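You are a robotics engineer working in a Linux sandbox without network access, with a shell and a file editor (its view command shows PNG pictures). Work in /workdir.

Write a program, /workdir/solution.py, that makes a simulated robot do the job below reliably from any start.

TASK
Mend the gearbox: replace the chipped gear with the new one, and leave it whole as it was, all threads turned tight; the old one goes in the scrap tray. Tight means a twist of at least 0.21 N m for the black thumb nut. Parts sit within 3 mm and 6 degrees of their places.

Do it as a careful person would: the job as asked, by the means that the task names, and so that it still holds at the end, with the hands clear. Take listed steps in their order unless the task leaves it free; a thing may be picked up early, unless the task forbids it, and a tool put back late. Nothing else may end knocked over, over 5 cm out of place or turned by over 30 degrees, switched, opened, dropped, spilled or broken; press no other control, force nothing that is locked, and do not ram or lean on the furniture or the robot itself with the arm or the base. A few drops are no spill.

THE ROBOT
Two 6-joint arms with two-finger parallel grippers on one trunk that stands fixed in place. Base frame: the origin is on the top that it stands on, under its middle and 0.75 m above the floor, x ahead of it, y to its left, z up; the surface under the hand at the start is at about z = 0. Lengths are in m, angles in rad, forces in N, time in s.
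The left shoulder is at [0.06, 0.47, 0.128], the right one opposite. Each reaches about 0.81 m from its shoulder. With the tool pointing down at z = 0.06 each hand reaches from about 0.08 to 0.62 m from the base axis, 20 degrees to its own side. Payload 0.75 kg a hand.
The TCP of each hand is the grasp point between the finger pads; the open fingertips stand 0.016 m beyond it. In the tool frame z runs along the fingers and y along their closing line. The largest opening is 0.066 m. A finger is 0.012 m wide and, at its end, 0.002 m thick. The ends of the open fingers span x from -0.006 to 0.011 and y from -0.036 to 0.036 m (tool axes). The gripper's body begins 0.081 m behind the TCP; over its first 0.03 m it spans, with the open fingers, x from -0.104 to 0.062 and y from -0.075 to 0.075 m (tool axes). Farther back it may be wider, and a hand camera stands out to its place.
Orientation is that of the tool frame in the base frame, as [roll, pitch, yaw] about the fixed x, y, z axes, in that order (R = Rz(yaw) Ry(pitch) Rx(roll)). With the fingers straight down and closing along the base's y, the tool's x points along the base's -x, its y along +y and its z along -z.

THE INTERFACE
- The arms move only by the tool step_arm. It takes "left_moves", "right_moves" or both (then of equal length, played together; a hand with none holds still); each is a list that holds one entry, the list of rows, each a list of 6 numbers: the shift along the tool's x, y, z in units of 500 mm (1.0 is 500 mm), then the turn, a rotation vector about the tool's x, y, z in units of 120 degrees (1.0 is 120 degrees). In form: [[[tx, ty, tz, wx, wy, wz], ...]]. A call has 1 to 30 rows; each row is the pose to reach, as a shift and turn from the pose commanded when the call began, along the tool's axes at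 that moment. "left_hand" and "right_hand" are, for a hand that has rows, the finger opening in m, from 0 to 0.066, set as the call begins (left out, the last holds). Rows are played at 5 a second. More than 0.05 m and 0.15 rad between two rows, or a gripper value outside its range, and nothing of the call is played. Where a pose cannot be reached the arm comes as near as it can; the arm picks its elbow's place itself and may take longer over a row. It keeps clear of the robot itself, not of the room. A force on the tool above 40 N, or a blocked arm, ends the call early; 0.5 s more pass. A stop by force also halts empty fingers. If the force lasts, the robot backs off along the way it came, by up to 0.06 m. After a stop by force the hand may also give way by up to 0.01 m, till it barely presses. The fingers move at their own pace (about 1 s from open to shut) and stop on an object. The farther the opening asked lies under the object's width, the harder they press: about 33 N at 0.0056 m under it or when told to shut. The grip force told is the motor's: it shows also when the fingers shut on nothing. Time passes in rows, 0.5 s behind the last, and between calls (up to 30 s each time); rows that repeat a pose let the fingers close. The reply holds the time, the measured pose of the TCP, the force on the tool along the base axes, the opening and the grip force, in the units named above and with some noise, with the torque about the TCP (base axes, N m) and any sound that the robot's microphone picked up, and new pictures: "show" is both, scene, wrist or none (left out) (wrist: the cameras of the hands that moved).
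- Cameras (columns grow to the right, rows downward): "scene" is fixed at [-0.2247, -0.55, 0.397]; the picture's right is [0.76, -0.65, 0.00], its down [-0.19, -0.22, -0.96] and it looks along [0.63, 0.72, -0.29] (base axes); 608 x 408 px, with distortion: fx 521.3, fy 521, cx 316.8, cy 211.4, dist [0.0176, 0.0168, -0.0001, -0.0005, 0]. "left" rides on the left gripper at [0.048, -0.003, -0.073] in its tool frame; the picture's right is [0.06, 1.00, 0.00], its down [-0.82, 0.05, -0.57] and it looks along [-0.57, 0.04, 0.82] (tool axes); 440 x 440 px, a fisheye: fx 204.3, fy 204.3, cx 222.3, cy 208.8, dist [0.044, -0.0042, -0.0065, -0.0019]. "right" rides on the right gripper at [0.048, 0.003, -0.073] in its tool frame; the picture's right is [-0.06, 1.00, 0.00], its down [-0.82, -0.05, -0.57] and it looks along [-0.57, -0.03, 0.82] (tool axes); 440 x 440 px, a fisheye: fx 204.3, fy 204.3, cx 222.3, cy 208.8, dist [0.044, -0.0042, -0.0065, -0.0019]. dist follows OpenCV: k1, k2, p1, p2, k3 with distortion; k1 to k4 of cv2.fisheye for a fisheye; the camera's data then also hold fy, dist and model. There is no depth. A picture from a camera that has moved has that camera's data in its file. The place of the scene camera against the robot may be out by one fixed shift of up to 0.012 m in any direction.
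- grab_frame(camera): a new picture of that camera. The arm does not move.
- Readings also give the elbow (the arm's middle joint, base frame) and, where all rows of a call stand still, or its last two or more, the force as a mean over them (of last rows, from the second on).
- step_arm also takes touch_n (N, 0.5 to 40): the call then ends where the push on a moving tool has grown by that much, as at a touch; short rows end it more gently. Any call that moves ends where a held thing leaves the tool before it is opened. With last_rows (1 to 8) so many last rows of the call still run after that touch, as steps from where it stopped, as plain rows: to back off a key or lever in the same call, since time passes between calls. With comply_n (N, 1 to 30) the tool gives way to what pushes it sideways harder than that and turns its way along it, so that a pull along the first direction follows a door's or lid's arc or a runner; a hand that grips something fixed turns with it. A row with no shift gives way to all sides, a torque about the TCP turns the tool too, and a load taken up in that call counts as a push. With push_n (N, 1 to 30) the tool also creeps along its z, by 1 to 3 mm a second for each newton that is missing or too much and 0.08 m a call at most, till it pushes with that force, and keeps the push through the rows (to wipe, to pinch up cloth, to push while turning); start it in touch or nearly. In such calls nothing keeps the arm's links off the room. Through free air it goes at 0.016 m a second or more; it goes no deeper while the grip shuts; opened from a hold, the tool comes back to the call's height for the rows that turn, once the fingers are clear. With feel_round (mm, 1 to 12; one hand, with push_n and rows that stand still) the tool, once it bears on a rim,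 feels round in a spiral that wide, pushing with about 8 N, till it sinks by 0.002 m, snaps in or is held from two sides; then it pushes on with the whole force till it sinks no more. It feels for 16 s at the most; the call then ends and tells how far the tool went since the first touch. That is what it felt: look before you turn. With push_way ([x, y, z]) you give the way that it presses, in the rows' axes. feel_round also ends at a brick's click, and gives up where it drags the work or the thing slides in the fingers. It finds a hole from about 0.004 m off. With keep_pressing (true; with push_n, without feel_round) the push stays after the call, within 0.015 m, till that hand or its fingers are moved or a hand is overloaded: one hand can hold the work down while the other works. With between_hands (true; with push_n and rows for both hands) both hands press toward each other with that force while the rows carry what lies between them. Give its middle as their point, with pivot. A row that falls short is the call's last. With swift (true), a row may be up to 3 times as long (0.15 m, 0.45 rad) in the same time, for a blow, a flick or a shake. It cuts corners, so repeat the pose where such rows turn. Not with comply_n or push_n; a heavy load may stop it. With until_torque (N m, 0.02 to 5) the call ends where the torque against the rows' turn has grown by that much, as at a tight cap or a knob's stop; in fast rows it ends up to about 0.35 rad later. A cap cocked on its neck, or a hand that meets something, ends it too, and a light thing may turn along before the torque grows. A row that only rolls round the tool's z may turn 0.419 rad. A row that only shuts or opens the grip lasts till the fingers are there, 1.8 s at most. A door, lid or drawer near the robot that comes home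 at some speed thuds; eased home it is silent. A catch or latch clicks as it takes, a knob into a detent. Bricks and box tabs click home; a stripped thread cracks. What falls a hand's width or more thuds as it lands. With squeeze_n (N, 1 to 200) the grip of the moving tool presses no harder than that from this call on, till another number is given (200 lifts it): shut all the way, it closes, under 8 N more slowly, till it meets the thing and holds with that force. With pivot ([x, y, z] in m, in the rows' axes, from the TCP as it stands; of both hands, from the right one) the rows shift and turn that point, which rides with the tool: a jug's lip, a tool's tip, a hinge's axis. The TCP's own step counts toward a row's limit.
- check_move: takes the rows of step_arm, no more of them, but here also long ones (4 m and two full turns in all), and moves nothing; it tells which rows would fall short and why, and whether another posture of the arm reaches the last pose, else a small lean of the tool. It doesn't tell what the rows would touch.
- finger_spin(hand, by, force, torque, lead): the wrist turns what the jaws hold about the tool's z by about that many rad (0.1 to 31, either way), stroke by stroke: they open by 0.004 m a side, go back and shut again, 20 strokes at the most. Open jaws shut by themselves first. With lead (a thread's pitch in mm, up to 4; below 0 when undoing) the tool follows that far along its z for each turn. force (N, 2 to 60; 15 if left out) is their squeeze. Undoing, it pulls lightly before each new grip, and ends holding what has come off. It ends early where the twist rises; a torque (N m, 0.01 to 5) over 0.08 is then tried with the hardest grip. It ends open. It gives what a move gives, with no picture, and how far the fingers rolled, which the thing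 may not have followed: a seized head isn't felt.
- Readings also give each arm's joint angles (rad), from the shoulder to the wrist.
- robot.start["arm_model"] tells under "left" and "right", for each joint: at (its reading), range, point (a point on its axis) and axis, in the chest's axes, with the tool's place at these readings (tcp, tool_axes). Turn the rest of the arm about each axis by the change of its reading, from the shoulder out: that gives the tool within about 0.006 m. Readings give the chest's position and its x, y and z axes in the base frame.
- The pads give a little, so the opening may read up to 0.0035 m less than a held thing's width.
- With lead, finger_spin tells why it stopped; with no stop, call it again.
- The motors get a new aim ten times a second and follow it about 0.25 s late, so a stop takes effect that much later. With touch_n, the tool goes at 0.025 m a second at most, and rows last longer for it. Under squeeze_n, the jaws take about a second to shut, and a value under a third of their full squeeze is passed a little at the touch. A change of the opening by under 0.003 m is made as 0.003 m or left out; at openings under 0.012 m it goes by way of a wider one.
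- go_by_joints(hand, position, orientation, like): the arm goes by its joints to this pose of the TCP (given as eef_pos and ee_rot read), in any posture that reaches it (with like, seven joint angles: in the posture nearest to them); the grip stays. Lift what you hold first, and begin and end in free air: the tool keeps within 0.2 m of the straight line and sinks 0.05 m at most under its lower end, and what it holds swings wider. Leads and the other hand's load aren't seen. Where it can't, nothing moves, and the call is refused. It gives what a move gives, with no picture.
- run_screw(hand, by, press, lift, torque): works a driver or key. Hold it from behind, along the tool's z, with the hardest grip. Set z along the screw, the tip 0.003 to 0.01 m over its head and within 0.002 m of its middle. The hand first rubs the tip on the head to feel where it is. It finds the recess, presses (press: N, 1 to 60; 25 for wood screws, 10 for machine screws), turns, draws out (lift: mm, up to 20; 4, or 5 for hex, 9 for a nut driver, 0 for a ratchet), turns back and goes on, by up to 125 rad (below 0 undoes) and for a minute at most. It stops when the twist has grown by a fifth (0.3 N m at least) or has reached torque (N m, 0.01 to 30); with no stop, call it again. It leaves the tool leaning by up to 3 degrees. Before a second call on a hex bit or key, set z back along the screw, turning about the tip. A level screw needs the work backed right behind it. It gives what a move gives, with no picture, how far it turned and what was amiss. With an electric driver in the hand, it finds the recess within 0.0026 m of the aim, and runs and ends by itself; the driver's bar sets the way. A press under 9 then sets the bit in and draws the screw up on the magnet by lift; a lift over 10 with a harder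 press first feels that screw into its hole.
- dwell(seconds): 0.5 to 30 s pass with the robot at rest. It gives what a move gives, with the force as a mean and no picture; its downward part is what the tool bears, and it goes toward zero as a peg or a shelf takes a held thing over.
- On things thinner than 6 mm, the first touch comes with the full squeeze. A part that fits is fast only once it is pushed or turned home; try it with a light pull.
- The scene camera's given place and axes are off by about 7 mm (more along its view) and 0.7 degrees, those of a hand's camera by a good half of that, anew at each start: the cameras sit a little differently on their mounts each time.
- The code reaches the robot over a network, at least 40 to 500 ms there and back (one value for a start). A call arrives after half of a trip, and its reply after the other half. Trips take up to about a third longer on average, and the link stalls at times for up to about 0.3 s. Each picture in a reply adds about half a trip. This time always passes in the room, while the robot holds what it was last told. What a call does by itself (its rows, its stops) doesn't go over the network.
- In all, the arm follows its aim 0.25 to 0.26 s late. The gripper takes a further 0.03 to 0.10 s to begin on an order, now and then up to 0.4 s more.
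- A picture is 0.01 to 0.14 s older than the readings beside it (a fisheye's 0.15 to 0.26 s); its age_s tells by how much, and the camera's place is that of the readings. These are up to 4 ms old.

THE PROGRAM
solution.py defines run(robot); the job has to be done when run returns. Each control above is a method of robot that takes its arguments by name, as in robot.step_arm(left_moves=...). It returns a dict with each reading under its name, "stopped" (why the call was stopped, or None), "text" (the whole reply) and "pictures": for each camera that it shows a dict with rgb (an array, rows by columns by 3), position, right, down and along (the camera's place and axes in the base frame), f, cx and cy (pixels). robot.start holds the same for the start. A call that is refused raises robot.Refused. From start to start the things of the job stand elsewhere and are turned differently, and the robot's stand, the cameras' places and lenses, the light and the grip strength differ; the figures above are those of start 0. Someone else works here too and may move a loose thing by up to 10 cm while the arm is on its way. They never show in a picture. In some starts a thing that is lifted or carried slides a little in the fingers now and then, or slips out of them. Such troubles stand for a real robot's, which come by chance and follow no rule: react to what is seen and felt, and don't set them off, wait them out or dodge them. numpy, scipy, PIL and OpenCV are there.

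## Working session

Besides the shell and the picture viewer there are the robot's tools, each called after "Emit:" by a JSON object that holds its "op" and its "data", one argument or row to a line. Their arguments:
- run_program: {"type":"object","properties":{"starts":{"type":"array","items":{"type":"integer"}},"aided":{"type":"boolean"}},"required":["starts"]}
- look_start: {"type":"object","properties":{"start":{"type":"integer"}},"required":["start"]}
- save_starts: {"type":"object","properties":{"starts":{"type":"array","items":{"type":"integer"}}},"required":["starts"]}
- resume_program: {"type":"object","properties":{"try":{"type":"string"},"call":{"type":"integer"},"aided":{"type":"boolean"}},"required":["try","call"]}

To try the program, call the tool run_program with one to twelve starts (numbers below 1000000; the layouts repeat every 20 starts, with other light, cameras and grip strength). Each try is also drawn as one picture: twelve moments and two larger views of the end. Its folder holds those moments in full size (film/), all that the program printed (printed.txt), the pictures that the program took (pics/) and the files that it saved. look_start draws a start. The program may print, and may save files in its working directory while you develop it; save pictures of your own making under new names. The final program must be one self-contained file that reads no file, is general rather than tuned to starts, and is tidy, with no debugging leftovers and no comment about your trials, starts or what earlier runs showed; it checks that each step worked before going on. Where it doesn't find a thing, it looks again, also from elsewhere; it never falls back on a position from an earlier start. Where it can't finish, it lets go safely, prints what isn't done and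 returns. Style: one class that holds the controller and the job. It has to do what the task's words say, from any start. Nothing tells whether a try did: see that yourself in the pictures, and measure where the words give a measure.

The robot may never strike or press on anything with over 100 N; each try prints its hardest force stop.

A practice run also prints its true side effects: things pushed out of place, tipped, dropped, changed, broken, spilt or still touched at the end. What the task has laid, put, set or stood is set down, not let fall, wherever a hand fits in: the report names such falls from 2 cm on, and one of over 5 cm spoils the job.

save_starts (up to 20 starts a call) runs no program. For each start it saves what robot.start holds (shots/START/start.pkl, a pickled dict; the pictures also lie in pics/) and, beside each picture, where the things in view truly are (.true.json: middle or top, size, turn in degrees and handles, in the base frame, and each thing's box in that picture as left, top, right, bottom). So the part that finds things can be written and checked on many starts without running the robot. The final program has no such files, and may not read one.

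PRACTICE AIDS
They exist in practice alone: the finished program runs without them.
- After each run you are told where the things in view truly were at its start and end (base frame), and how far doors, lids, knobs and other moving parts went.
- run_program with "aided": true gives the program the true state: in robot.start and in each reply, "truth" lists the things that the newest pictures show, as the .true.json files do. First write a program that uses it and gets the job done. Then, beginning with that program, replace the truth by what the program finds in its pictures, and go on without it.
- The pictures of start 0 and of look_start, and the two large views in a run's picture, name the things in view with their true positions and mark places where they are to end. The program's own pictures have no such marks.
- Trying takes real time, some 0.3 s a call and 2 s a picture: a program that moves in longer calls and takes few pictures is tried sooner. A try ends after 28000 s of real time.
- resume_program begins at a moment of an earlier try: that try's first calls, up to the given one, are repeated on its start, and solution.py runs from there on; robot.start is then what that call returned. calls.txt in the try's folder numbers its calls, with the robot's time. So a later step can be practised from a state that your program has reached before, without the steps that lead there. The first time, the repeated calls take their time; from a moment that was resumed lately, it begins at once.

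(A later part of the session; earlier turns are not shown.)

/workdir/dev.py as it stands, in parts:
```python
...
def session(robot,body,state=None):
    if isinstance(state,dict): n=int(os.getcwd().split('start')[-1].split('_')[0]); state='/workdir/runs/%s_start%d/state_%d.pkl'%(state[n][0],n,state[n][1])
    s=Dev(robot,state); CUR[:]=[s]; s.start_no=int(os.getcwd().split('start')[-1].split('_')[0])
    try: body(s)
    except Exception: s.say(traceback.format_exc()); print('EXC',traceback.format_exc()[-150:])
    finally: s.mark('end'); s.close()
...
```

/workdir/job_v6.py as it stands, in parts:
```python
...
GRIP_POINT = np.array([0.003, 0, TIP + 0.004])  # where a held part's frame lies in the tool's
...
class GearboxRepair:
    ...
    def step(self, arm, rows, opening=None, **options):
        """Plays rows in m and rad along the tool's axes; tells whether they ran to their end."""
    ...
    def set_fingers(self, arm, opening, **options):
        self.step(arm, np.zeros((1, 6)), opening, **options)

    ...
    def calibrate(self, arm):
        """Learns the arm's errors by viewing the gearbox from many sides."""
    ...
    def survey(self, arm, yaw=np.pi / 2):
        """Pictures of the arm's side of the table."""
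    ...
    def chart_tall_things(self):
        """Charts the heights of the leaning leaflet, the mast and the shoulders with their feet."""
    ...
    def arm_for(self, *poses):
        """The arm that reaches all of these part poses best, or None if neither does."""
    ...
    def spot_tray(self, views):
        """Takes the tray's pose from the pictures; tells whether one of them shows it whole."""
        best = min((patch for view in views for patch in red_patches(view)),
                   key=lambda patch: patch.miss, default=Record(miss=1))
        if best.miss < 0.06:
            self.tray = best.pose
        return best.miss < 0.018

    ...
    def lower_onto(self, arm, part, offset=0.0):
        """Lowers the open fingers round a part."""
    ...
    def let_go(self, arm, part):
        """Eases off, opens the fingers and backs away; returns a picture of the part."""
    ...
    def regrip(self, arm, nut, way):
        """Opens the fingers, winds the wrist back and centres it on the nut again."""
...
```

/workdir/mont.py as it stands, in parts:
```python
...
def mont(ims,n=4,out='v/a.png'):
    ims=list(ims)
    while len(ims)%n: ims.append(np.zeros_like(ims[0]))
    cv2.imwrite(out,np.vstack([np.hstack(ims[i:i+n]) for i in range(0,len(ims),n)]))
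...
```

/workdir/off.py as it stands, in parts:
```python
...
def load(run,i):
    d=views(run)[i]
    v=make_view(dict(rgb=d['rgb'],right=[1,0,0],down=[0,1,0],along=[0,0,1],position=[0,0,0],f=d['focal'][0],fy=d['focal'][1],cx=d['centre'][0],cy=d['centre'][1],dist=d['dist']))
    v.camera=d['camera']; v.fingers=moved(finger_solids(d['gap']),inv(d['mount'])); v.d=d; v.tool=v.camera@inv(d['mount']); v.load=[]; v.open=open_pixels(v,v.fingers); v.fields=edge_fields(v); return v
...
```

Emit:
{"op": "run_program", "data": {
  "starts": [800,801,802,803,804,805,806,807,808,809],
  "aided": false
}}

```text
start 800: the program ran to its end; ended at 1449 s after 781 calls; force stops 0; side effects: none; picture: runs/026_start800/film.png
truly, at the start (base frame, m): twenty-eight-tooth gear middle [0.34, 0.098, 0.043], turned 96.0 degrees; new gear middle [0.405, 0.36, 0.011], turned 18.0 degrees; nineteen-tooth gear middle [0.34, 0.142, 0.056], turned -90.0 degrees; twenty-two-tooth gear middle [0.34, 0.098, 0.069], turned 98.0 degrees; twenty-two-tooth gear middle [0.34, 0.142, 0.069], turned -90.0 degrees; nineteen-tooth gear middle [0.34, 0.098, 0.082], turned 99.0 degrees; hub gear middle [0.34, 0.142, 0.088], turned -90.0 degrees; end plate middle [0.34, 0.12, 0.106], turned -90.0 degrees; black thumb nut middle [0.34, 0.212, 0.118], turned -90.0 degrees; black thumb nut middle [0.34, 0.028, 0.118], turned -90.0 degrees; chipped gear middle [0.34, 0.098, 0.056], turned 97.0 degrees; scrap tray top [0.326, -0.201, 0.004], turned -76.0 degrees; scrap tray middle [0.326, -0.201, 0.016], turned -76.0 degrees; packing card middle [0.389, 0.42, 0.003], turned -50.0 degrees; leaflet middle [0.64, 0.099, 0.133], turned -88.0 degrees
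truly, at the end (base frame, m): twenty-eight-tooth gear middle [0.34, 0.098, 0.043], turned 96.0 degrees; new gear middle [0.34, 0.098, 0.056], turned -16.0 degrees; twenty-two-tooth gear middle [0.34, 0.098, 0.069], turned 98.0 degrees; twenty-two-tooth gear middle [0.34, 0.142, 0.069], turned -91.0 degrees; nineteen-tooth gear middle [0.34, 0.098, 0.082], turned 99.0 degrees; hub gear middle [0.34, 0.142, 0.088], turned -19.0 degrees; end plate middle [0.34, 0.12, 0.106], turned -90.0 degrees; black thumb nut middle [0.34, 0.212, 0.118], turned -25.0 degrees; black thumb nut middle [0.34, 0.028, 0.118], turned -19.0 degrees; chipped gear middle [0.328, -0.199, 0.011], turned 34.0 degrees; scrap tray top [0.326, -0.2, 0.004], turned -76.0 degrees; packing card middle [0.387, 0.425, 0.003], turned -48.0 degrees; scrap tray middle [0.326, -0.2, 0.016], turned -76.0 degrees
Trying again: the nineteen-tooth gear slipped out of the fingers.
Trying again: the new gear does not show in the fingers.
Trying again: the new gear slipped out of the fingers.
The gearbox is mended.

start 801: the program ran to its end; ended at 1584 s after 731 calls; force stops 0; side effects: none; picture: runs/026_start801/film.png
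truly, at the start (base frame, m): twenty-eight-tooth gear middle [0.24, 0.098, 0.043], turned 96.0 degrees; sixteen-tooth gear middle [0.24, 0.142, 0.043], turned -90.0 degrees; new gear middle [0.382, 0.426, 0.013], turned 116.0 degrees; nineteen-tooth gear middle [0.24, 0.142, 0.056], turned -90.0 degrees; twenty-two-tooth gear middle [0.24, 0.098, 0.069], turned 98.0 degrees; twenty-two-tooth gear middle [0.24, 0.142, 0.069], turned -90.0 degrees; nineteen-tooth gear middle [0.24, 0.098, 0.082], turned 99.0 degrees; hub gear middle [0.24, 0.142, 0.088], turned -90.0 degrees; bronze collar middle [0.24, 0.098, 0.095], turned -90.0 degrees; end plate middle [0.24, 0.12, 0.106], turned -90.0 degrees; black thumb nut middle [0.24, 0.212, 0.118], turned -90.0 degrees; black thumb nut middle [0.24, 0.028, 0.118], turned -90.0 degrees; chipped gear middle [0.24, 0.098, 0.056], turned 97.0 degrees; scrap tray top [0.313, -0.222, 0.004], turned -108.0 degrees; scrap tray middle [0.313, -0.222, 0.016], turned -108.0 degrees; leaflet middle [0.544, 0.088, 0.133], turned -95.0 degrees
truly, at the end (base frame, m): twenty-eight-tooth gear middle [0.24, 0.098, 0.043], turned 96.0 degrees; sixteen-tooth gear middle [0.24, 0.142, 0.043], turned -90.0 degrees; new gear middle [0.24, 0.098, 0.056], turned -4.0 degrees; nineteen-tooth gear middle [0.24, 0.142, 0.056], turned -90.0 degrees; twenty-two-tooth gear middle [0.24, 0.098, 0.069], turned 82.0 degrees; twenty-two-tooth gear middle [0.24, 0.142, 0.069], turned -107.0 degrees; nineteen-tooth gear middle [0.24, 0.098, 0.082], turned 115.0 degrees; hub gear middle [0.24, 0.142, 0.088], turned -104.0 degrees; end plate middle [0.24, 0.12, 0.106], turned -90.0 degrees; black thumb nut middle [0.24, 0.212, 0.118], turned -21.0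 degrees; black thumb nut middle [0.24, 0.028, 0.118], turned -31.0 degrees; chipped gear middle [0.315, -0.22, 0.011], turned -12.0 degrees; scrap tray top [0.313, -0.222, 0.004], turned -108.0 degrees; packing card middle [0.336, 0.4, 0.003], turned -122.0 degrees; scrap tray middle [0.313, -0.222, 0.016], turned -108.0 degrees
Trying again: the bronze collar is not where it was.
The gearbox is mended.

start 802: the program ran to its end; ended at 1630 s after 721 calls; force stops 0; side effects: none; picture: runs/026_start802/film.png
truly, at the start (base frame, m): twenty-eight-tooth gear middle [0.29, 0.048, 0.043], turned 96.0 degrees; sixteen-tooth gear middle [0.29, 0.092, 0.043], turned -90.0 degrees; new gear middle [0.12, 0.203, 0.007], turned -127.0 degrees; nineteen-tooth gear middle [0.29, 0.092, 0.056], turned -90.0 degrees; twenty-two-tooth gear middle [0.29, 0.048, 0.069], turned 98.0 degrees; twenty-two-tooth gear middle [0.29, 0.092, 0.069], turned -90.0 degrees; nineteen-tooth gear middle [0.29, 0.048, 0.082], turned 99.0 degrees; hub gear middle [0.29, 0.092, 0.088], turned -90.0 degrees; end plate middle [0.29, 0.07, 0.106], turned -90.0 degrees; black thumb nut middle [0.29, 0.162, 0.118], turned -90.0 degrees; black thumb nut middle [0.29, -0.022, 0.118], turned -90.0 degrees; chipped gear middle [0.29, 0.048, 0.056], turned 97.0 degrees; scrap tray top [0.306, -0.206, 0.004], turned -103.0 degrees; scrap tray middle [0.306, -0.206, 0.016], turned -103.0 degrees; leaflet middle [0.539, 0.107, 0.133], turned -88.0 degrees; packing card middle [0.36, 0.33, 0.003], turned -87.0 degrees
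truly, at the end (base frame, m): twenty-eight-tooth gear middle [0.29, 0.048, 0.043], turned 96.0 degrees; sixteen-tooth gear middle [0.29, 0.092, 0.043], turned -91.0 degrees; new gear middle [0.29, 0.048, 0.056], turned -118.0 degrees; nineteen-tooth gear middle [0.29, 0.092, 0.056], turned -91.0 degrees; twenty-two-tooth gear middle [0.29, 0.048, 0.069], turned 0.0 degrees; twenty-two-tooth gear middle [0.29, 0.092, 0.069], turned -90.0 degrees; nineteen-tooth gear middle [0.29, 0.048, 0.082], turned 100.0 degrees; hub gear middle [0.29, 0.092, 0.088], turned -90.0 degrees; end plate middle [0.29, 0.07, 0.106], turned -90.0 degrees; black thumb nut middle [0.29, 0.162, 0.118], turned -31.0 degrees; black thumb nut middle [0.29, -0.022, 0.118], turned -22.0 degrees; chipped gear middle [0.306, -0.205, 0.011], turned -125.0 degrees; scrap tray top [0.306, -0.206, 0.004], turned -103.0 degrees; packing card middle [0.36, 0.33, 0.003], turned -87.0 degrees; scrap tray middle [0.306, -0.206, 0.016], turned -103.0 degrees
The gearbox is mended.

start 803: the program ran to its end; ended at 1551 s after 766 calls; force stops 0; side effects: none; picture: runs/026_start803/film.png
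truly, at the start (base frame, m): twenty-eight-tooth gear middle [0.34, 0.098, 0.043], turned 96.0 degrees; sixteen-tooth gear middle [0.34, 0.142, 0.043], turned -90.0 degrees; new gear middle [0.437, 0.167, 0.007], turned -176.0 degrees; nineteen-tooth gear middle [0.34, 0.142, 0.056], turned -90.0 degrees; twenty-two-tooth gear middle [0.34, 0.098, 0.069], turned 98.0 degrees; twenty-two-tooth gear middle [0.34, 0.142, 0.069], turned -90.0 degrees; nineteen-tooth gear middle [0.34, 0.098, 0.082], turned 99.0 degrees; hub gear middle [0.34, 0.142, 0.088], turned -90.0 degrees; bronze collar middle [0.34, 0.098, 0.095], turned -90.0 degrees; end plate middle [0.34, 0.12, 0.106], turned -90.0 degrees; black thumb nut middle [0.34, 0.212, 0.118], turned -90.0 degrees; black thumb nut middle [0.34, 0.028, 0.118], turned -90.0 degrees; chipped gear middle [0.34, 0.098, 0.056], turned 97.0 degrees; scrap tray top [0.458, -0.18, 0.004], turned -109.0 degrees; scrap tray middle [0.458, -0.18, 0.016], turned -109.0 degrees; packing card middle [0.41, 0.38, 0.003], turned -87.0 degrees
truly, at the end (base frame, m): twenty-eight-tooth gear middle [0.34, 0.098, 0.043], turned 96.0 degrees; sixteen-tooth gear middle [0.34, 0.142, 0.043], turned -90.0 degrees; new gear middle [0.34, 0.098, 0.056], turned -133.0 degrees; nineteen-tooth gear middle [0.34, 0.142, 0.056], turned -90.0 degrees; twenty-two-tooth gear middle [0.34, 0.098, 0.069], turned 113.0 degrees; twenty-two-tooth gear middle [0.34, 0.142, 0.069], turned -91.0 degrees; nineteen-tooth gear middle [0.34, 0.098, 0.082], turned 100.0 degrees; hub gear middle [0.34, 0.142, 0.088], turned -106.0 degrees; bronze collar middle [0.34, 0.098, 0.095], turned -113.0 degrees; end plate middle [0.34, 0.12, 0.106], turned -90.0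 degrees; black thumb nut middle [0.34, 0.212, 0.118], turned -23.0 degrees; black thumb nut middle [0.34, 0.028, 0.118], turned 43.0 degrees; chipped gear middle [0.459, -0.182, 0.011], turned -10.0 degrees; scrap tray top [0.458, -0.18, 0.004], turned -109.0 degrees; packing card middle [0.41, 0.38, 0.003], turned -87.0 degrees; leaflet middle [0.588, 0.253, 0.133], turned -89.0 degrees
Trying again: the hub gear slipped out of the fingers.
Trying again: the hub gear slipped out of the fingers.
The gearbox is mended.

start 804: the program ran to its end; ended at 1427 s after 759 calls; force stops 0; side effects: none; picture: runs/026_start804/film.png
truly, at the start (base frame, m): twenty-eight-tooth gear middle [0.24, 0.098, 0.043], turned 96.0 degrees; sixteen-tooth gear middle [0.24, 0.142, 0.043], turned -90.0 degrees; new gear middle [0.171, 0.322, 0.007], turned -84.0 degrees; nineteen-tooth gear middle [0.24, 0.142, 0.056], turned -90.0 degrees; twenty-two-tooth gear middle [0.24, 0.098, 0.069], turned 98.0 degrees; twenty-two-tooth gear middle [0.24, 0.142, 0.069], turned -90.0 degrees; nineteen-tooth gear middle [0.24, 0.098, 0.082], turned 99.0 degrees; hub gear middle [0.24, 0.142, 0.088], turned -90.0 degrees; bronze collar middle [0.24, 0.098, 0.095], turned -90.0 degrees; end plate middle [0.24, 0.12, 0.106], turned -90.0 degrees; black thumb nut middle [0.24, 0.212, 0.118], turned -90.0 degrees; black thumb nut middle [0.24, 0.028, 0.118], turned -90.0 degrees; chipped gear middle [0.24, 0.098, 0.056], turned 97.0 degrees; scrap tray top [0.237, -0.159, 0.004], turned -86.0 degrees; scrap tray middle [0.237, -0.159, 0.016], turned -86.0 degrees; leaflet middle [0.53, 0.07, 0.133], turned -90.0 degrees
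truly, at the end (base frame, m): twenty-eight-tooth gear middle [0.24, 0.098, 0.043], turned 97.0 degrees; sixteen-tooth gear middle [0.24, 0.142, 0.043], turned -90.0 degrees; new gear middle [0.24, 0.098, 0.056], turned -161.0 degrees; nineteen-tooth gear middle [0.24, 0.142, 0.056], turned -91.0 degrees; twenty-two-tooth gear middle [0.24, 0.098, 0.069], turned 99.0 degrees; twenty-two-tooth gear middle [0.24, 0.142, 0.069], turned 155.0 degrees; nineteen-tooth gear middle [0.24, 0.098, 0.082], turned 99.0 degrees; hub gear middle [0.24, 0.142, 0.088], turned -89.0 degrees; bronze collar middle [0.24, 0.098, 0.095], turned -98.0 degrees; end plate middle [0.24, 0.12, 0.106], turned -91.0 degrees; black thumb nut middle [0.24, 0.212, 0.118], turned -14.0 degrees; black thumb nut middle [0.24, 0.028, 0.118], turned -17.0 degrees; chipped gear middle [0.235, -0.157, 0.011], turned -159.0 degrees; scrap tray top [0.237, -0.159, 0.004], turned -86.0 degrees; packing card middle [0.31, 0.38, 0.003], turned -87.0 degrees; scrap tray middle [0.237, -0.159, 0.016], turned -86.0 degrees
The gearbox is mended.

start 805: the program ran to its end; ended at 1484 s after 774 calls; force stops 0; side effects: none; picture: runs/026_start805/film.png
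truly, at the start (base frame, m): twenty-eight-tooth gear middle [0.34, 0.048, 0.043], turned 96.0 degrees; sixteen-tooth gear middle [0.34, 0.092, 0.043], turned -90.0 degrees; new gear middle [0.422, 0.474, 0.007], turned -126.0 degrees; nineteen-tooth gear middle [0.34, 0.092, 0.056], turned -90.0 degrees; twenty-two-tooth gear middle [0.34, 0.048, 0.069], turned 98.0 degrees; twenty-two-tooth gear middle [0.34, 0.092, 0.069], turned -90.0 degrees; nineteen-tooth gear middle [0.34, 0.048, 0.082], turned 99.0 degrees; hub gear middle [0.34, 0.092, 0.088], turned -90.0 degrees; bronze collar middle [0.34, 0.048, 0.095], turned -90.0 degrees; end plate middle [0.34, 0.07, 0.106], turned -90.0 degrees; black thumb nut middle [0.34, 0.162, 0.118], turned -90.0 degrees; black thumb nut middle [0.34, -0.022, 0.118], turned -90.0 degrees; chipped gear middle [0.34, 0.048, 0.056], turned 97.0 degrees; scrap tray top [0.472, -0.25, 0.004], turned -56.0 degrees; leaflet middle [0.615, 0.074, 0.133], turned -92.0 degrees; packing card middle [0.41, 0.33, 0.003], turned -87.0 degrees
truly, at the end (base frame, m): twenty-eight-tooth gear middle [0.34, 0.048, 0.043], turned 98.0 degrees; sixteen-tooth gear middle [0.34, 0.092, 0.043], turned -90.0 degrees; new gear middle [0.34, 0.048, 0.056], turned -131.0 degrees; nineteen-tooth gear middle [0.34, 0.092, 0.056], turned -93.0 degrees; twenty-two-tooth gear middle [0.34, 0.048, 0.069], turned 115.0 degrees; twenty-two-tooth gear middle [0.34, 0.092, 0.069], turned -90.0 degrees; nineteen-tooth gear middle [0.34, 0.048, 0.082], turned 99.0 degrees; hub gear middle [0.34, 0.092, 0.088], turned -90.0 degrees; bronze collar middle [0.34, 0.048, 0.095], turned -83.0 degrees; end plate middle [0.34, 0.07, 0.106], turned -90.0 degrees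; black thumb nut middle [0.34, 0.162, 0.118], turned -34.0 degrees; black thumb nut middle [0.34, -0.022, 0.118], turned -104.0 degrees; chipped gear middle [0.473, -0.25, 0.011], turned 51.0 degrees; scrap tray top [0.472, -0.25, 0.004], turned -56.0 degrees; packing card middle [0.41, 0.33, 0.003], turned -87.0 degrees; scrap tray middle [0.472, -0.25, 0.016], turned -56.0 degrees
The gearbox is mended.

start 806: the program ran to its end; ended at 1489 s after 801 calls; force stops 0; side effects: none; picture: runs/026_start806/film.png
truly, at the start (base frame, m): twenty-eight-tooth gear middle [0.34, 0.098, 0.043], turned 96.0 degrees; sixteen-tooth gear middle [0.34, 0.142, 0.043], turned -90.0 degrees; new gear middle [0.465, 0.114, 0.007], turned -118.0 degrees; nineteen-tooth gear middle [0.34, 0.142, 0.056], turned -90.0 degrees; twenty-two-tooth gear middle [0.34, 0.098, 0.069], turned 98.0 degrees; twenty-two-tooth gear middle [0.34, 0.142, 0.069], turned -90.0 degrees; nineteen-tooth gear middle [0.34, 0.098, 0.082], turned 99.0 degrees; hub gear middle [0.34, 0.142, 0.088], turned -90.0 degrees; end plate middle [0.34, 0.12, 0.106], turned -90.0 degrees; black thumb nut middle [0.34, 0.212, 0.118], turned -90.0 degrees; black thumb nut middle [0.34, 0.028, 0.118], turned -90.0 degrees; chipped gear middle [0.34, 0.098, 0.056], turned 97.0 degrees; scrap tray top [0.362, -0.224, 0.004], turned -115.0 degrees; scrap tray middle [0.362, -0.224, 0.016], turned -115.0 degrees; packing card middle [0.41, 0.38, 0.003], turned -87.0 degrees; leaflet middle [0.622, 0.079, 0.133], turned -92.0 degrees
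truly, at the end (base frame, m): twenty-eight-tooth gear middle [0.34, 0.098, 0.043], turned 96.0 degrees; sixteen-tooth gear middle [0.34, 0.142, 0.043], turned -92.0 degrees; new gear middle [0.34, 0.098, 0.056], turned -72.0 degrees; nineteen-tooth gear middle [0.34, 0.142, 0.056], turned -95.0 degrees; twenty-two-tooth gear middle [0.34, 0.098, 0.069], turned -147.0 degrees; twenty-two-tooth gear middle [0.34, 0.142, 0.069], turned -74.0 degrees; nineteen-tooth gear middle [0.34, 0.097, 0.082], turned -89.0 degrees; hub gear middle [0.34, 0.142, 0.088], turned -90.0 degrees; end plate middle [0.34, 0.12, 0.106], turned -90.0 degrees; black thumb nut middle [0.34, 0.212, 0.118], turned -29.0 degrees; black thumb nut middle [0.34, 0.028, 0.118], turned -18.0 degrees; chipped gear middle [0.362, -0.229, 0.011], turned -7.0 degrees; scrap tray top [0.362, -0.224, 0.004], turned -115.0 degrees; packing card middle [0.41, 0.38, 0.003], turned -87.0 degrees; scrap tray middle [0.362, -0.224, 0.016], turned -115.0 degrees
Trying again: the right twenty-two-tooth gear slipped out of the fingers.
Trying again: the right twenty-two-tooth gear is not where it was.
Trying again: the hub gear slipped out of the fingers.
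The gearbox is mended.

start 807: the program ran to its end; ended at 1588 s after 734 calls; force stops 0; side effects: none; picture: runs/026_start807/film.png
truly, at the start (base frame, m): twenty-eight-tooth gear middle [0.34, -0.002, 0.043], turned 96.0 degrees; sixteen-tooth gear middle [0.34, 0.042, 0.043], turned -90.0 degrees; new gear middle [0.425, 0.304, 0.013], turned -46.0 degrees; nineteen-tooth gear middle [0.34, 0.042, 0.056], turned -90.0 degrees; twenty-two-tooth gear middle [0.34, -0.002, 0.069], turned 98.0 degrees; twenty-two-tooth gear middle [0.34, 0.042, 0.069], turned -90.0 degrees; nineteen-tooth gear middle [0.34, -0.002, 0.082], turned 99.0 degrees; hub gear middle [0.34, 0.042, 0.088], turned -90.0 degrees; bronze collar middle [0.34, -0.002, 0.095], turned -90.0 degrees; end plate middle [0.34, 0.02, 0.106], turned -90.0 degrees; black thumb nut middle [0.34, 0.112, 0.118], turned -90.0 degrees; black thumb nut middle [0.34, -0.072, 0.118], turned -90.0 degrees; chipped gear middle [0.34, -0.002, 0.056], turned 97.0 degrees; scrap tray top [0.426, -0.235, 0.004], turned -102.0 degrees; scrap tray middle [0.426, -0.235, 0.016], turned -102.0 degrees; packing card middle [0.371, 0.291, 0.003], turned -52.0 degrees
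truly, at the end (base frame, m): twenty-eight-tooth gear middle [0.34, -0.002, 0.043], turned 96.0 degrees; sixteen-tooth gear middle [0.34, 0.042, 0.043], turned -90.0 degrees; new gear middle [0.34, -0.002, 0.056], turned -148.0 degrees; nineteen-tooth gear middle [0.34, 0.042, 0.056], turned -90.0 degrees; twenty-two-tooth gear middle [0.34, -0.002, 0.069], turned 98.0 degrees; twenty-two-tooth gear middle [0.34, 0.042, 0.069], turned -74.0 degrees; nineteen-tooth gear middle [0.34, -0.002, 0.082], turned 100.0 degrees; hub gear middle [0.34, 0.042, 0.088], turned -61.0 degrees; bronze collar middle [0.34, -0.002, 0.095], turned -89.0 degrees; end plate middle [0.34, 0.02, 0.106], turned -90.0 degrees; black thumb nut middle [0.34, 0.112, 0.118], turned -22.0 degrees; black thumb nut middle [0.34, -0.072, 0.118], turned -17.0 degrees; chipped gear middle [0.429, -0.236, 0.011], turned -6.0 degrees; scrap tray top [0.426, -0.235, 0.004], turned -102.0 degrees; packing card middle [0.371, 0.291, 0.003], turned -52.0 degrees; scrap tray middle [0.426, -0.235, 0.016], turned -102.0 degrees
The gearbox is mended.

start 808: the program ran to its end; ended at 1614 s after 790 calls; force stops 0; side effects: none; picture: runs/026_start808/film.png
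truly, at the start (base frame, m): twenty-eight-tooth gear middle [0.29, -0.002, 0.043], turned 96.0 degrees; sixteen-tooth gear middle [0.29, 0.042, 0.043], turned -90.0 degrees; new gear middle [0.532, 0.22, 0.007], turned 66.0 degrees; nineteen-tooth gear middle [0.29, 0.042, 0.056], turned -90.0 degrees; twenty-two-tooth gear middle [0.29, -0.002, 0.069], turned 98.0 degrees; twenty-two-tooth gear middle [0.29, 0.042, 0.069], turned -90.0 degrees; nineteen-tooth gear middle [0.29, -0.002, 0.082], turned 99.0 degrees; hub gear middle [0.29, 0.042, 0.088], turned -90.0 degrees; end plate middle [0.29, 0.02, 0.106], turned -90.0 degrees; black thumb nut middle [0.29, 0.112, 0.118], turned -90.0 degrees; black thumb nut middle [0.29, -0.072, 0.118], turned -90.0 degrees; chipped gear middle [0.29, -0.002, 0.056], turned 97.0 degrees; scrap tray top [0.295, -0.272, 0.004], turned -68.0 degrees; scrap tray middle [0.295, -0.272, 0.016], turned -68.0 degrees; packing card middle [0.36, 0.28, 0.003], turned -87.0 degrees; leaflet middle [0.576, -0.07, 0.133], turned -88.0 degrees
truly, at the end (base frame, m): twenty-eight-tooth gear middle [0.29, -0.002, 0.043], turned 96.0 degrees; sixteen-tooth gear middle [0.29, 0.042, 0.043], turned -90.0 degrees; new gear middle [0.29, -0.002, 0.056], turned 57.0 degrees; nineteen-tooth gear middle [0.29, 0.042, 0.056], turned -92.0 degrees; twenty-two-tooth gear middle [0.29, -0.002, 0.069], turned 98.0 degrees; twenty-two-tooth gear middle [0.29, 0.042, 0.069], turned -90.0 degrees; nineteen-tooth gear middle [0.29, -0.002, 0.082], turned 99.0 degrees; hub gear middle [0.29, 0.042, 0.088], turned -90.0 degrees; end plate middle [0.29, 0.02, 0.106], turned -90.0 degrees; black thumb nut middle [0.29, 0.112, 0.118], turned -24.0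 degrees; black thumb nut middle [0.29, -0.072, 0.118], turned -55.0 degrees; chipped gear middle [0.295, -0.27, 0.011], turned 26.0 degrees; scrap tray top [0.295, -0.272, 0.004], turned -68.0 degrees; scrap tray middle [0.295, -0.272, 0.016], turned -68.0 degrees; packing card middle [0.36, 0.28, 0.003], turned -87.0 degrees
The gearbox is mended.

start 809: the program ran to its end; ended at 1559 s after 727 calls; force stops 0; side effects: none; picture: runs/026_start809/film.png
truly, at the start (base frame, m): twenty-eight-tooth gear middle [0.29, -0.002, 0.043], turned 96.0 degrees; sixteen-tooth gear middle [0.29, 0.042, 0.043], turned -90.0 degrees; new gear middle [0.464, 0.286, 0.007], turned -129.0 degrees; nineteen-tooth gear middle [0.29, 0.042, 0.056], turned -90.0 degrees; twenty-two-tooth gear middle [0.29, -0.002, 0.069], turned 98.0 degrees; twenty-two-tooth gear middle [0.29, 0.042, 0.069], turned -90.0 degrees; nineteen-tooth gear middle [0.29, -0.002, 0.082], turned 99.0 degrees; hub gear middle [0.29, 0.042, 0.088], turned -90.0 degrees; end plate middle [0.29, 0.02, 0.106], turned -90.0 degrees; black thumb nut middle [0.29, 0.112, 0.118], turned -90.0 degrees; black thumb nut middle [0.29, -0.072, 0.118], turned -90.0 degrees; chipped gear middle [0.29, -0.002, 0.056], turned 97.0 degrees; scrap tray top [0.366, -0.236, 0.004], turned -77.0 degrees; scrap tray middle [0.366, -0.236, 0.016], turned -77.0 degrees; packing card middle [0.36, 0.28, 0.003], turned -87.0 degrees; leaflet middle [0.597, 0.003, 0.133], turned -93.0 degrees
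truly, at the end (base frame, m): twenty-eight-tooth gear middle [0.29, -0.002, 0.043], turned 96.0 degrees; sixteen-tooth gear middle [0.29, 0.042, 0.043], turned -90.0 degrees; new gear middle [0.29, -0.002, 0.056], turned 155.0 degrees; nineteen-tooth gear middle [0.29, 0.042, 0.056], turned -90.0 degrees; twenty-two-tooth gear middle [0.29, -0.002, 0.069], turned 132.0 degrees; twenty-two-tooth gear middle [0.29, 0.042, 0.069], turned -90.0 degrees; nineteen-tooth gear middle [0.29, -0.002, 0.082], turned 118.0 degrees; hub gear middle [0.29, 0.042, 0.088], turned -90.0 degrees; end plate middle [0.29, 0.02, 0.106], turned -90.0 degrees; black thumb nut middle [0.29, 0.112, 0.118], turned -12.0 degrees; black thumb nut middle [0.29, -0.072, 0.118], turned -44.0 degrees; chipped gear middle [0.366, -0.236, 0.011], turned 18.0 degrees; packing card middle [0.36, 0.28, 0.003], turned -87.0 degrees; scrap tray middle [0.366, -0.236, 0.016], turned -77.0 degrees
The gearbox is mended.
```

```bash
cd /workdir; ls runs/026_start803 runs/026_start803/film; ls runs/026_start803/pics | tail -8; tail -45 runs/026_start803/calls.txt | cut -c1-220
```

```text
runs/026_start803:
calls.txt
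film
film.png
pics
printed.txt
solution.py

runs/026_start803/film:
00_0s.png
01_49s.png
02_85s.png
03_144s.png
04_250s.png
05_355s.png
06_553s.png
07_725s.png
08_898s.png
09_1109s.png
10_1297s.png
11_1551s.png
761_left.json
761_left.png
768_left.json
768_left.png
772_left.json
772_left.png
828_left.json
828_left.png
722 1445.3 s step_arm
723 1451.3 s step_arm
724 1454.4 s step_arm
725 1455.2 s step_arm
726 1456.1 s step_arm
727 1456.9 s step_arm
728 1460.8 s step_arm
729 1464.0 s step_arm
730 1468.6 s step_arm
731 1471.8 s step_arm
732 1476.0 s step_arm
733 1479.0 s step_arm
734 1482.9 s step_arm
735 1486.0 s step_arm
736 1486.8 s step_arm
737 1487.7 s step_arm
738 1491.1 s step_arm
739 1494.4 s step_arm
740 1497.9 s step_arm
741 1500.9 s step_arm
742 1505.6 s step_arm
743 1509.1 s step_arm
744 1512.7 s step_arm
745 1515.8 s step_arm
746 1516.7 s step_arm
747 1521.0 s step_arm
748 1524.2 s step_arm
749 1525.3 s step_arm
750 1526.6 s step_arm
751 1527.8 s step_arm
752 1529.1 s step_arm
753 1530.3 s step_arm
754 1531.5 s step_arm
755 1532.8 s step_arm
756 1534.1 s step_arm
757 1535.3 s step_arm
758 1536.6 s step_arm
759 1537.8 s step_arm
760 1539.1 s step_arm
761 1540.5 s step_arm
762 1543.0 s step_arm
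763 1544.9 s step_arm
764 1546.0 s dwell
765 1546.2 s grab_frame
766 1550.6 s step_arm
```

View /workdir/runs/026_start800/film.png

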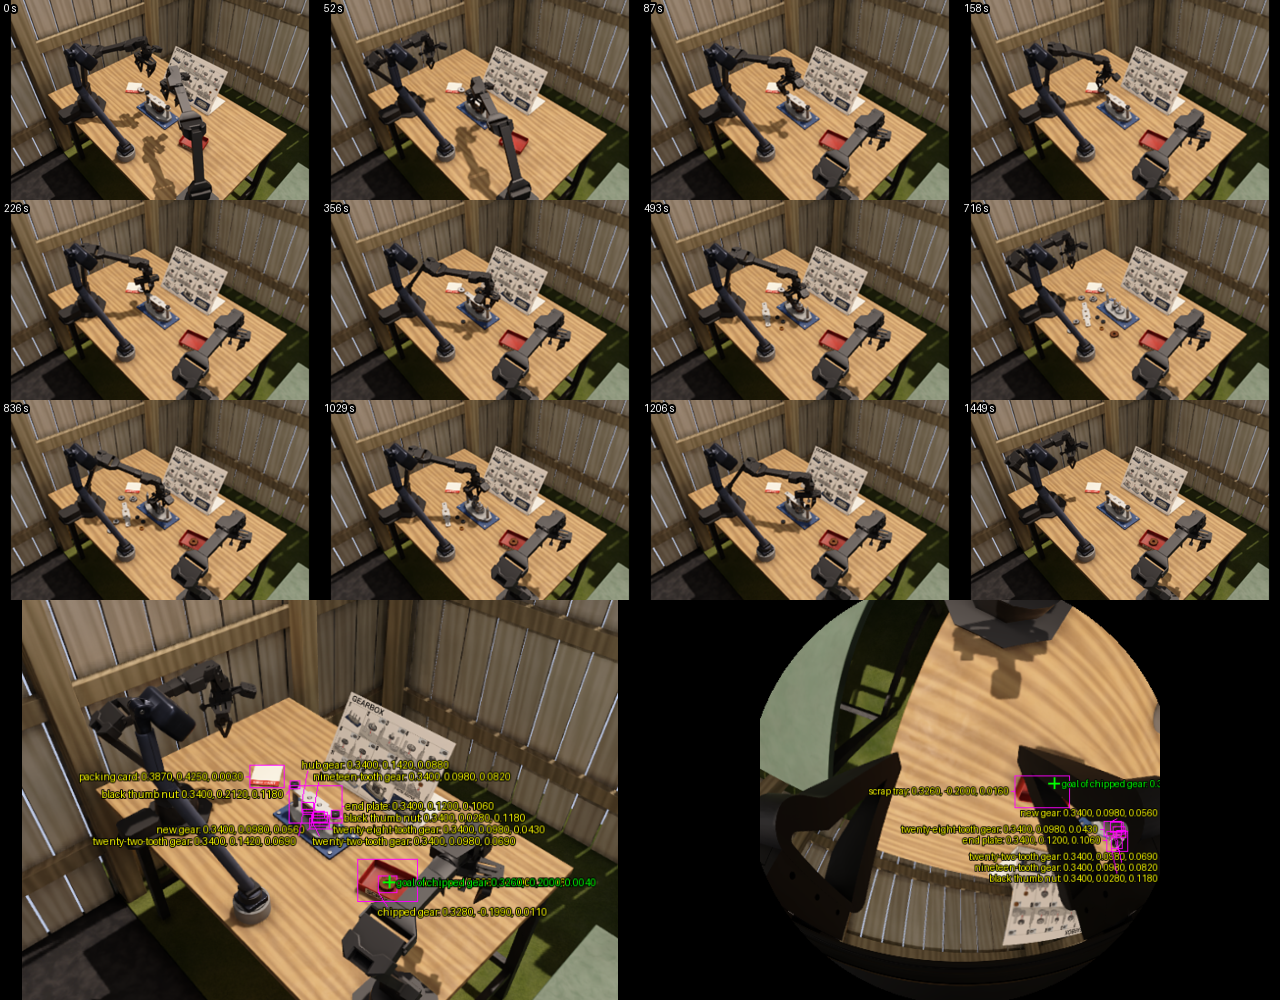

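```bash
cd /workdir && cmp job.py solution.py && cat mont.py && for n in 800 802 806 808 809; do echo $n $(ls runs/026_start$n/pics/*.png | wc -l) $(ls runs/026_start$n/pics/*.png | tail -24 | xargs -n1 basename | sed 's/_\(.\).*/\1/' | tr '\n' ' '); done; python3 -c "
from PIL import Image; print(Image.open('/workdir/runs/026_start800/film/00_0s.png').size)"
```

```text
import cv2,numpy as np,sys,glob
def mont(ims,n=4,out='v/a.png'):
    ims=list(ims)
    while len(ims)%n: ims.append(np.zeros_like(ims[0]))
    cv2.imwrite(out,np.vstack([np.hstack(ims[i:i+n]) for i in range(0,len(ims),n)]))
if __name__=='__main__': mont([cv2.imread(f) for f in sys.argv[1:]])
800 119 563l 570l 574l 586l 589l 596l 599l 615l 618l 625l 628l 638l 642l 649l 652l 666l 669l 676l 681l 777l 781l 788l 792l 842l
802 114 540l 544l 556l 559l 567l 570l 583l 587l 597l 600l 609l 619l 622l 630l 633l 648l 652r 659r 663r 718r 724l 731l 735l 785l
806 126 603l 606l 609l 613l 625l 628l 641l 644l 655l 658l 673l 690l 695l 702l 706l 716l 719l 727l 732l 795l 800l 808l 812l 861l
808 147 625l 639l 642l 649l 652l 662l 665l 669l 676l 679l 696l 699l 706l 710l 721l 726r 735r 738r 788r 792l 796l 804l 808l 851l
809 109 527l 531l 548l 551l 558l 562l 574l 577l 584l 587l 599l 602l 610l 613l 622l 628r 636r 639r 649r 727r 732l 740l 744l 789l
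(640, 400)
```

Emit:
{"op": "save_starts", "data": {
  "starts": [803,805,808]
}}

```text
shots/803: start.pkl, pics/000_scene.true.json, pics/000_right.true.json, pics/000_left.true.json
shots/805: start.pkl, pics/000_scene.true.json, pics/000_right.true.json, pics/000_left.true.json
shots/808: start.pkl, pics/000_scene.true.json, pics/000_right.true.json, pics/000_left.true.json
```

```bash
cd /workdir && python3 - <<'E'
import cv2,glob,numpy as np
from mont import mont
ims=[]
for n,k in ((800,'615'),(802,'597'),(806,'655'),(808,'662'),(809,'584')):
    im=cv2.imread(f'runs/026_start{n}/pics/{k}_left.png')[60:300,100:340]
    im=cv2.resize(im,(400,400),interpolation=cv2.INTER_CUBIC); cv2.putText(im,f'{n} {k}',(5,20),0,.7,(0,255,0),2); ims.append(im)
mont(ims,3)
E
cat > probe.py <<'E'
"""dev only: after a finished try, measures the twist at which each nut starts to turn on"""
from dev import *
def probe(robot):
    n=int(os.getcwd().split('start')[-1].split('_')[0])
    first=pickle.load(open(f'/workdir/shots/{n}/start.pkl','rb'))
    class R:
        Refused=robot.Refused; start={**first,**{k:v for k,v in robot.start.items() if k not in('pictures','truth')}}
        def __getattr__(s,k): return getattr(robot,k)
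    R.start.pop('truth',None)
    def body(s):
        views=[]
        for name in('right','left'): s.calibrate(s.arms[name]); views+=s.survey(s.arms[name])
        s.chart_tall_things(); s.spot_tray(views)
        for nut in s.stack[:2]:
            arm=s.arm_for(nut.pose); s.lower_onto(arm,nut,GRIP_POINT[0]); s.step(arm,[[0,0,-.003,0,0,0]]); s.regrip(arm,nut,1)
            def yaw():
                T=[t for c in('scene',arm.name) for t in robot.grab_frame(camera=c)['truth'] if t['name']=='black thumb nut']
                return max(T,key=lambda t:t['centre'][1]*np.sign(nut.seat[1,3]))['yaw']
            tz=lambda:s.reply[arm.name+'_ft_torque'][2]
            free=[]
            for _ in range(2): s.step(arm,[[0,0,0,0,0,.04]]*3); free.append(tz())
            out=[('open',yaw())]; s.set_fingers(arm,0,squeeze_n=200); out.append((tz(),yaw()))
            for _ in range(12):
                s.step(arm,[[0,0,0,0,0,.015]]*3); out.append((tz(),yaw()))
                if tz()>.4: break
            print(nut.name,arm.name,'free',free,out)
            s.let_go(arm,nut)
    session(R(),body)
E
cat > solution.py <<'E'
import sys; sys.path.insert(0,'/workdir')
from probe import *
def run(robot): probe(robot)
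E
```

```text
(no output)
```

View /workdir/v/a.png

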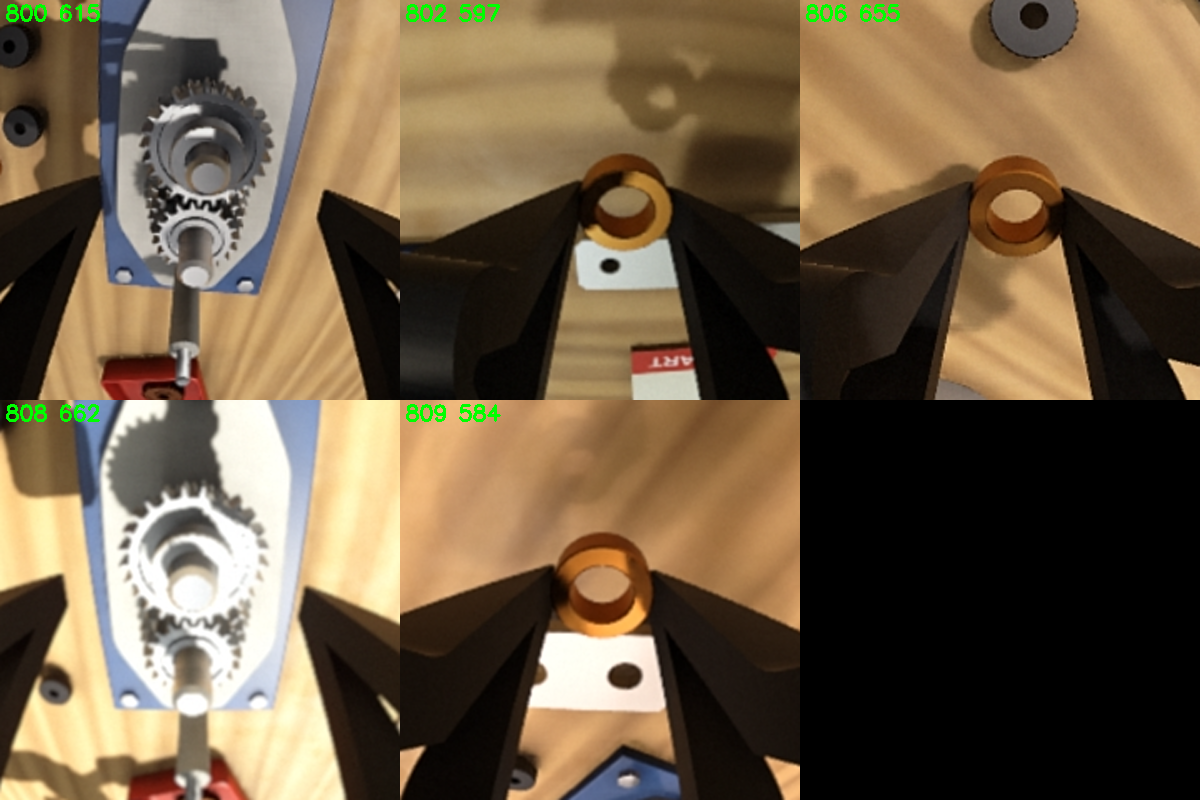

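```bash
cd /workdir && python3 - <<'E'
import cv2,glob,numpy as np
from mont import mont
ims=[]
for n,k in ((800,'638'),(802,'609'),(806,'673'),(808,'696'),(809,'599')):
    im=cv2.imread(f'runs/026_start{n}/pics/{k}_left.png')[60:300,100:340]
    im=cv2.resize(im,(400,400),interpolation=cv2.INTER_CUBIC); cv2.putText(im,f'{n} {k}',(5,20),0,.7,(0,255,0),2); ims.append(im)
mont(ims,3)
E
```

```text
(no output)
```

View /workdir/v/a.png

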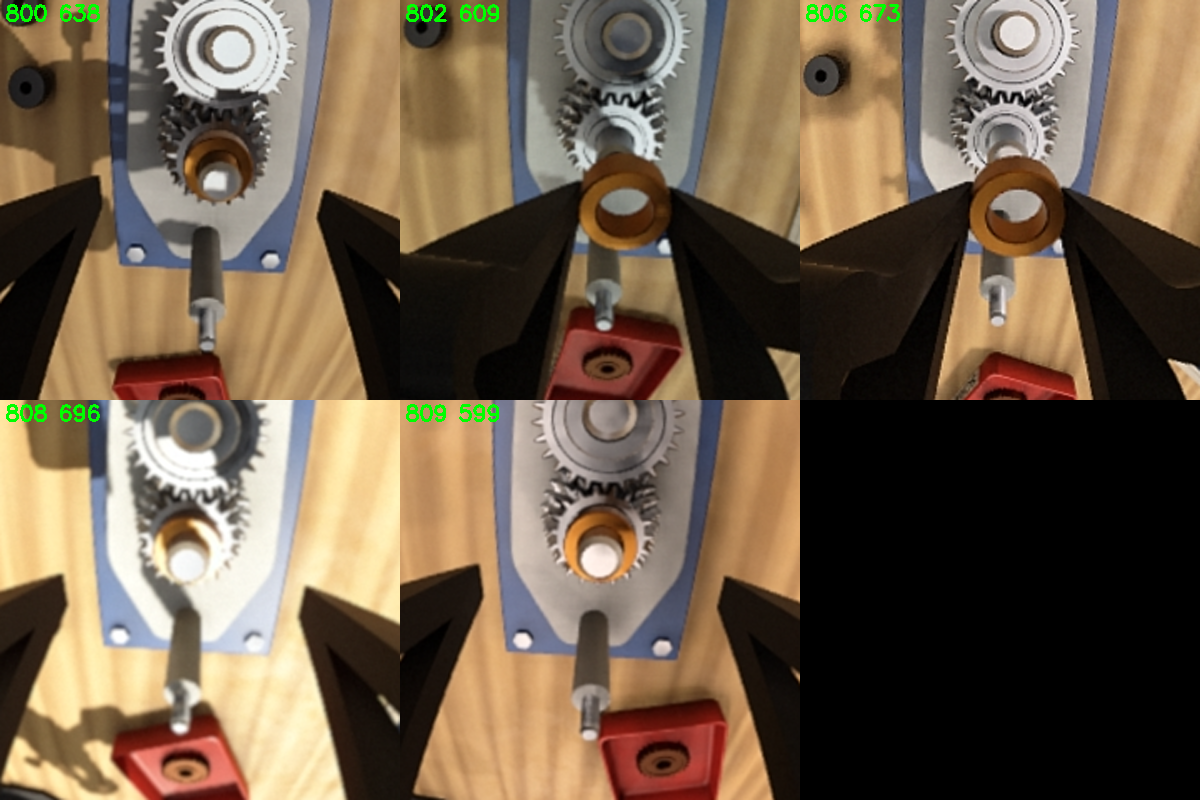

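Emit:
{"op": "resume_program", "data": {
  "try": "026_start803",
  "call": 766,
  "aided": true
}}

```text
start 803: the program ran to its end; ended at 1788 s after 207 calls; force stops 0; side effects: none; picture: runs/028_start803/film.png
truly, at the start (base frame, m): twenty-eight-tooth gear middle [0.34, 0.098, 0.043], turned 96.0 degrees; sixteen-tooth gear middle [0.34, 0.142, 0.043], turned -90.0 degrees; new gear middle [0.437, 0.167, 0.007], turned -176.0 degrees; nineteen-tooth gear middle [0.34, 0.142, 0.056], turned -90.0 degrees; twenty-two-tooth gear middle [0.34, 0.098, 0.069], turned 98.0 degrees; twenty-two-tooth gear middle [0.34, 0.142, 0.069], turned -90.0 degrees; nineteen-tooth gear middle [0.34, 0.098, 0.082], turned 99.0 degrees; hub gear middle [0.34, 0.142, 0.088], turned -90.0 degrees; bronze collar middle [0.34, 0.098, 0.095], turned -90.0 degrees; end plate middle [0.34, 0.12, 0.106], turned -90.0 degrees; black thumb nut middle [0.34, 0.212, 0.118], turned -90.0 degrees; black thumb nut middle [0.34, 0.028, 0.118], turned -90.0 degrees; chipped gear middle [0.34, 0.098, 0.056], turned 97.0 degrees; scrap tray top [0.458, -0.18, 0.004], turned -109.0 degrees; scrap tray middle [0.458, -0.18, 0.016], turned -109.0 degrees; packing card middle [0.41, 0.38, 0.003], turned -87.0 degrees
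truly, at the end (base frame, m): twenty-eight-tooth gear middle [0.34, 0.098, 0.043], turned 96.0 degrees; sixteen-tooth gear middle [0.34, 0.142, 0.043], turned -90.0 degrees; new gear middle [0.34, 0.098, 0.056], turned -133.0 degrees; nineteen-tooth gear middle [0.34, 0.142, 0.056], turned -90.0 degrees; twenty-two-tooth gear middle [0.34, 0.098, 0.069], turned 113.0 degrees; twenty-two-tooth gear middle [0.34, 0.142, 0.069], turned -91.0 degrees; nineteen-tooth gear middle [0.34, 0.098, 0.082], turned 100.0 degrees; hub gear middle [0.34, 0.142, 0.088], turned -106.0 degrees; bronze collar middle [0.34, 0.098, 0.095], turned -113.0 degrees; end plate middle [0.34, 0.12, 0.106], turned -90.0 degrees; black thumb nut middle [0.34, 0.212, 0.118], turned -24.0 degrees; black thumb nut middle [0.34, 0.028, 0.118], turned 37.0 degrees; chipped gear middle [0.459, -0.182, 0.011], turned -10.0 degrees; scrap tray top [0.458, -0.18, 0.004], turned -109.0 degrees; scrap tray middle [0.458, -0.18, 0.016], turned -109.0 degrees; leaflet middle [0.588, 0.253, 0.133], turned -89.0 degrees
left thumb nut left free [0.0, 0.02] [('open', -23.0), (-0.04, -23.0), (0.23, -23.0), (0.24, -23.0), (0.26, -24.0), (0.24, -24.0), (0.21, -24.0), (0.24, -24.0), (0.08, -24.0), (0.15, -24.0), (0.19, -24.0), (0.19, -24.0), (0.2, -24.0), (0.25, -24.0)]
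right thumb nut left free [0.02, 0.04] [('open', 43.0), (0.04, 43.0), (0.2, 43.0), (0.24, 43.0), (0.26, 42.0), (0.32, 41.0), (0.35, 40.0), (0.32, 40.0), (0.38, 39.0), (0.36, 39.0), (0.38, 38.0), (0.33, 38.0), (0.26, 38.0), (0.33, 38.0)]
```

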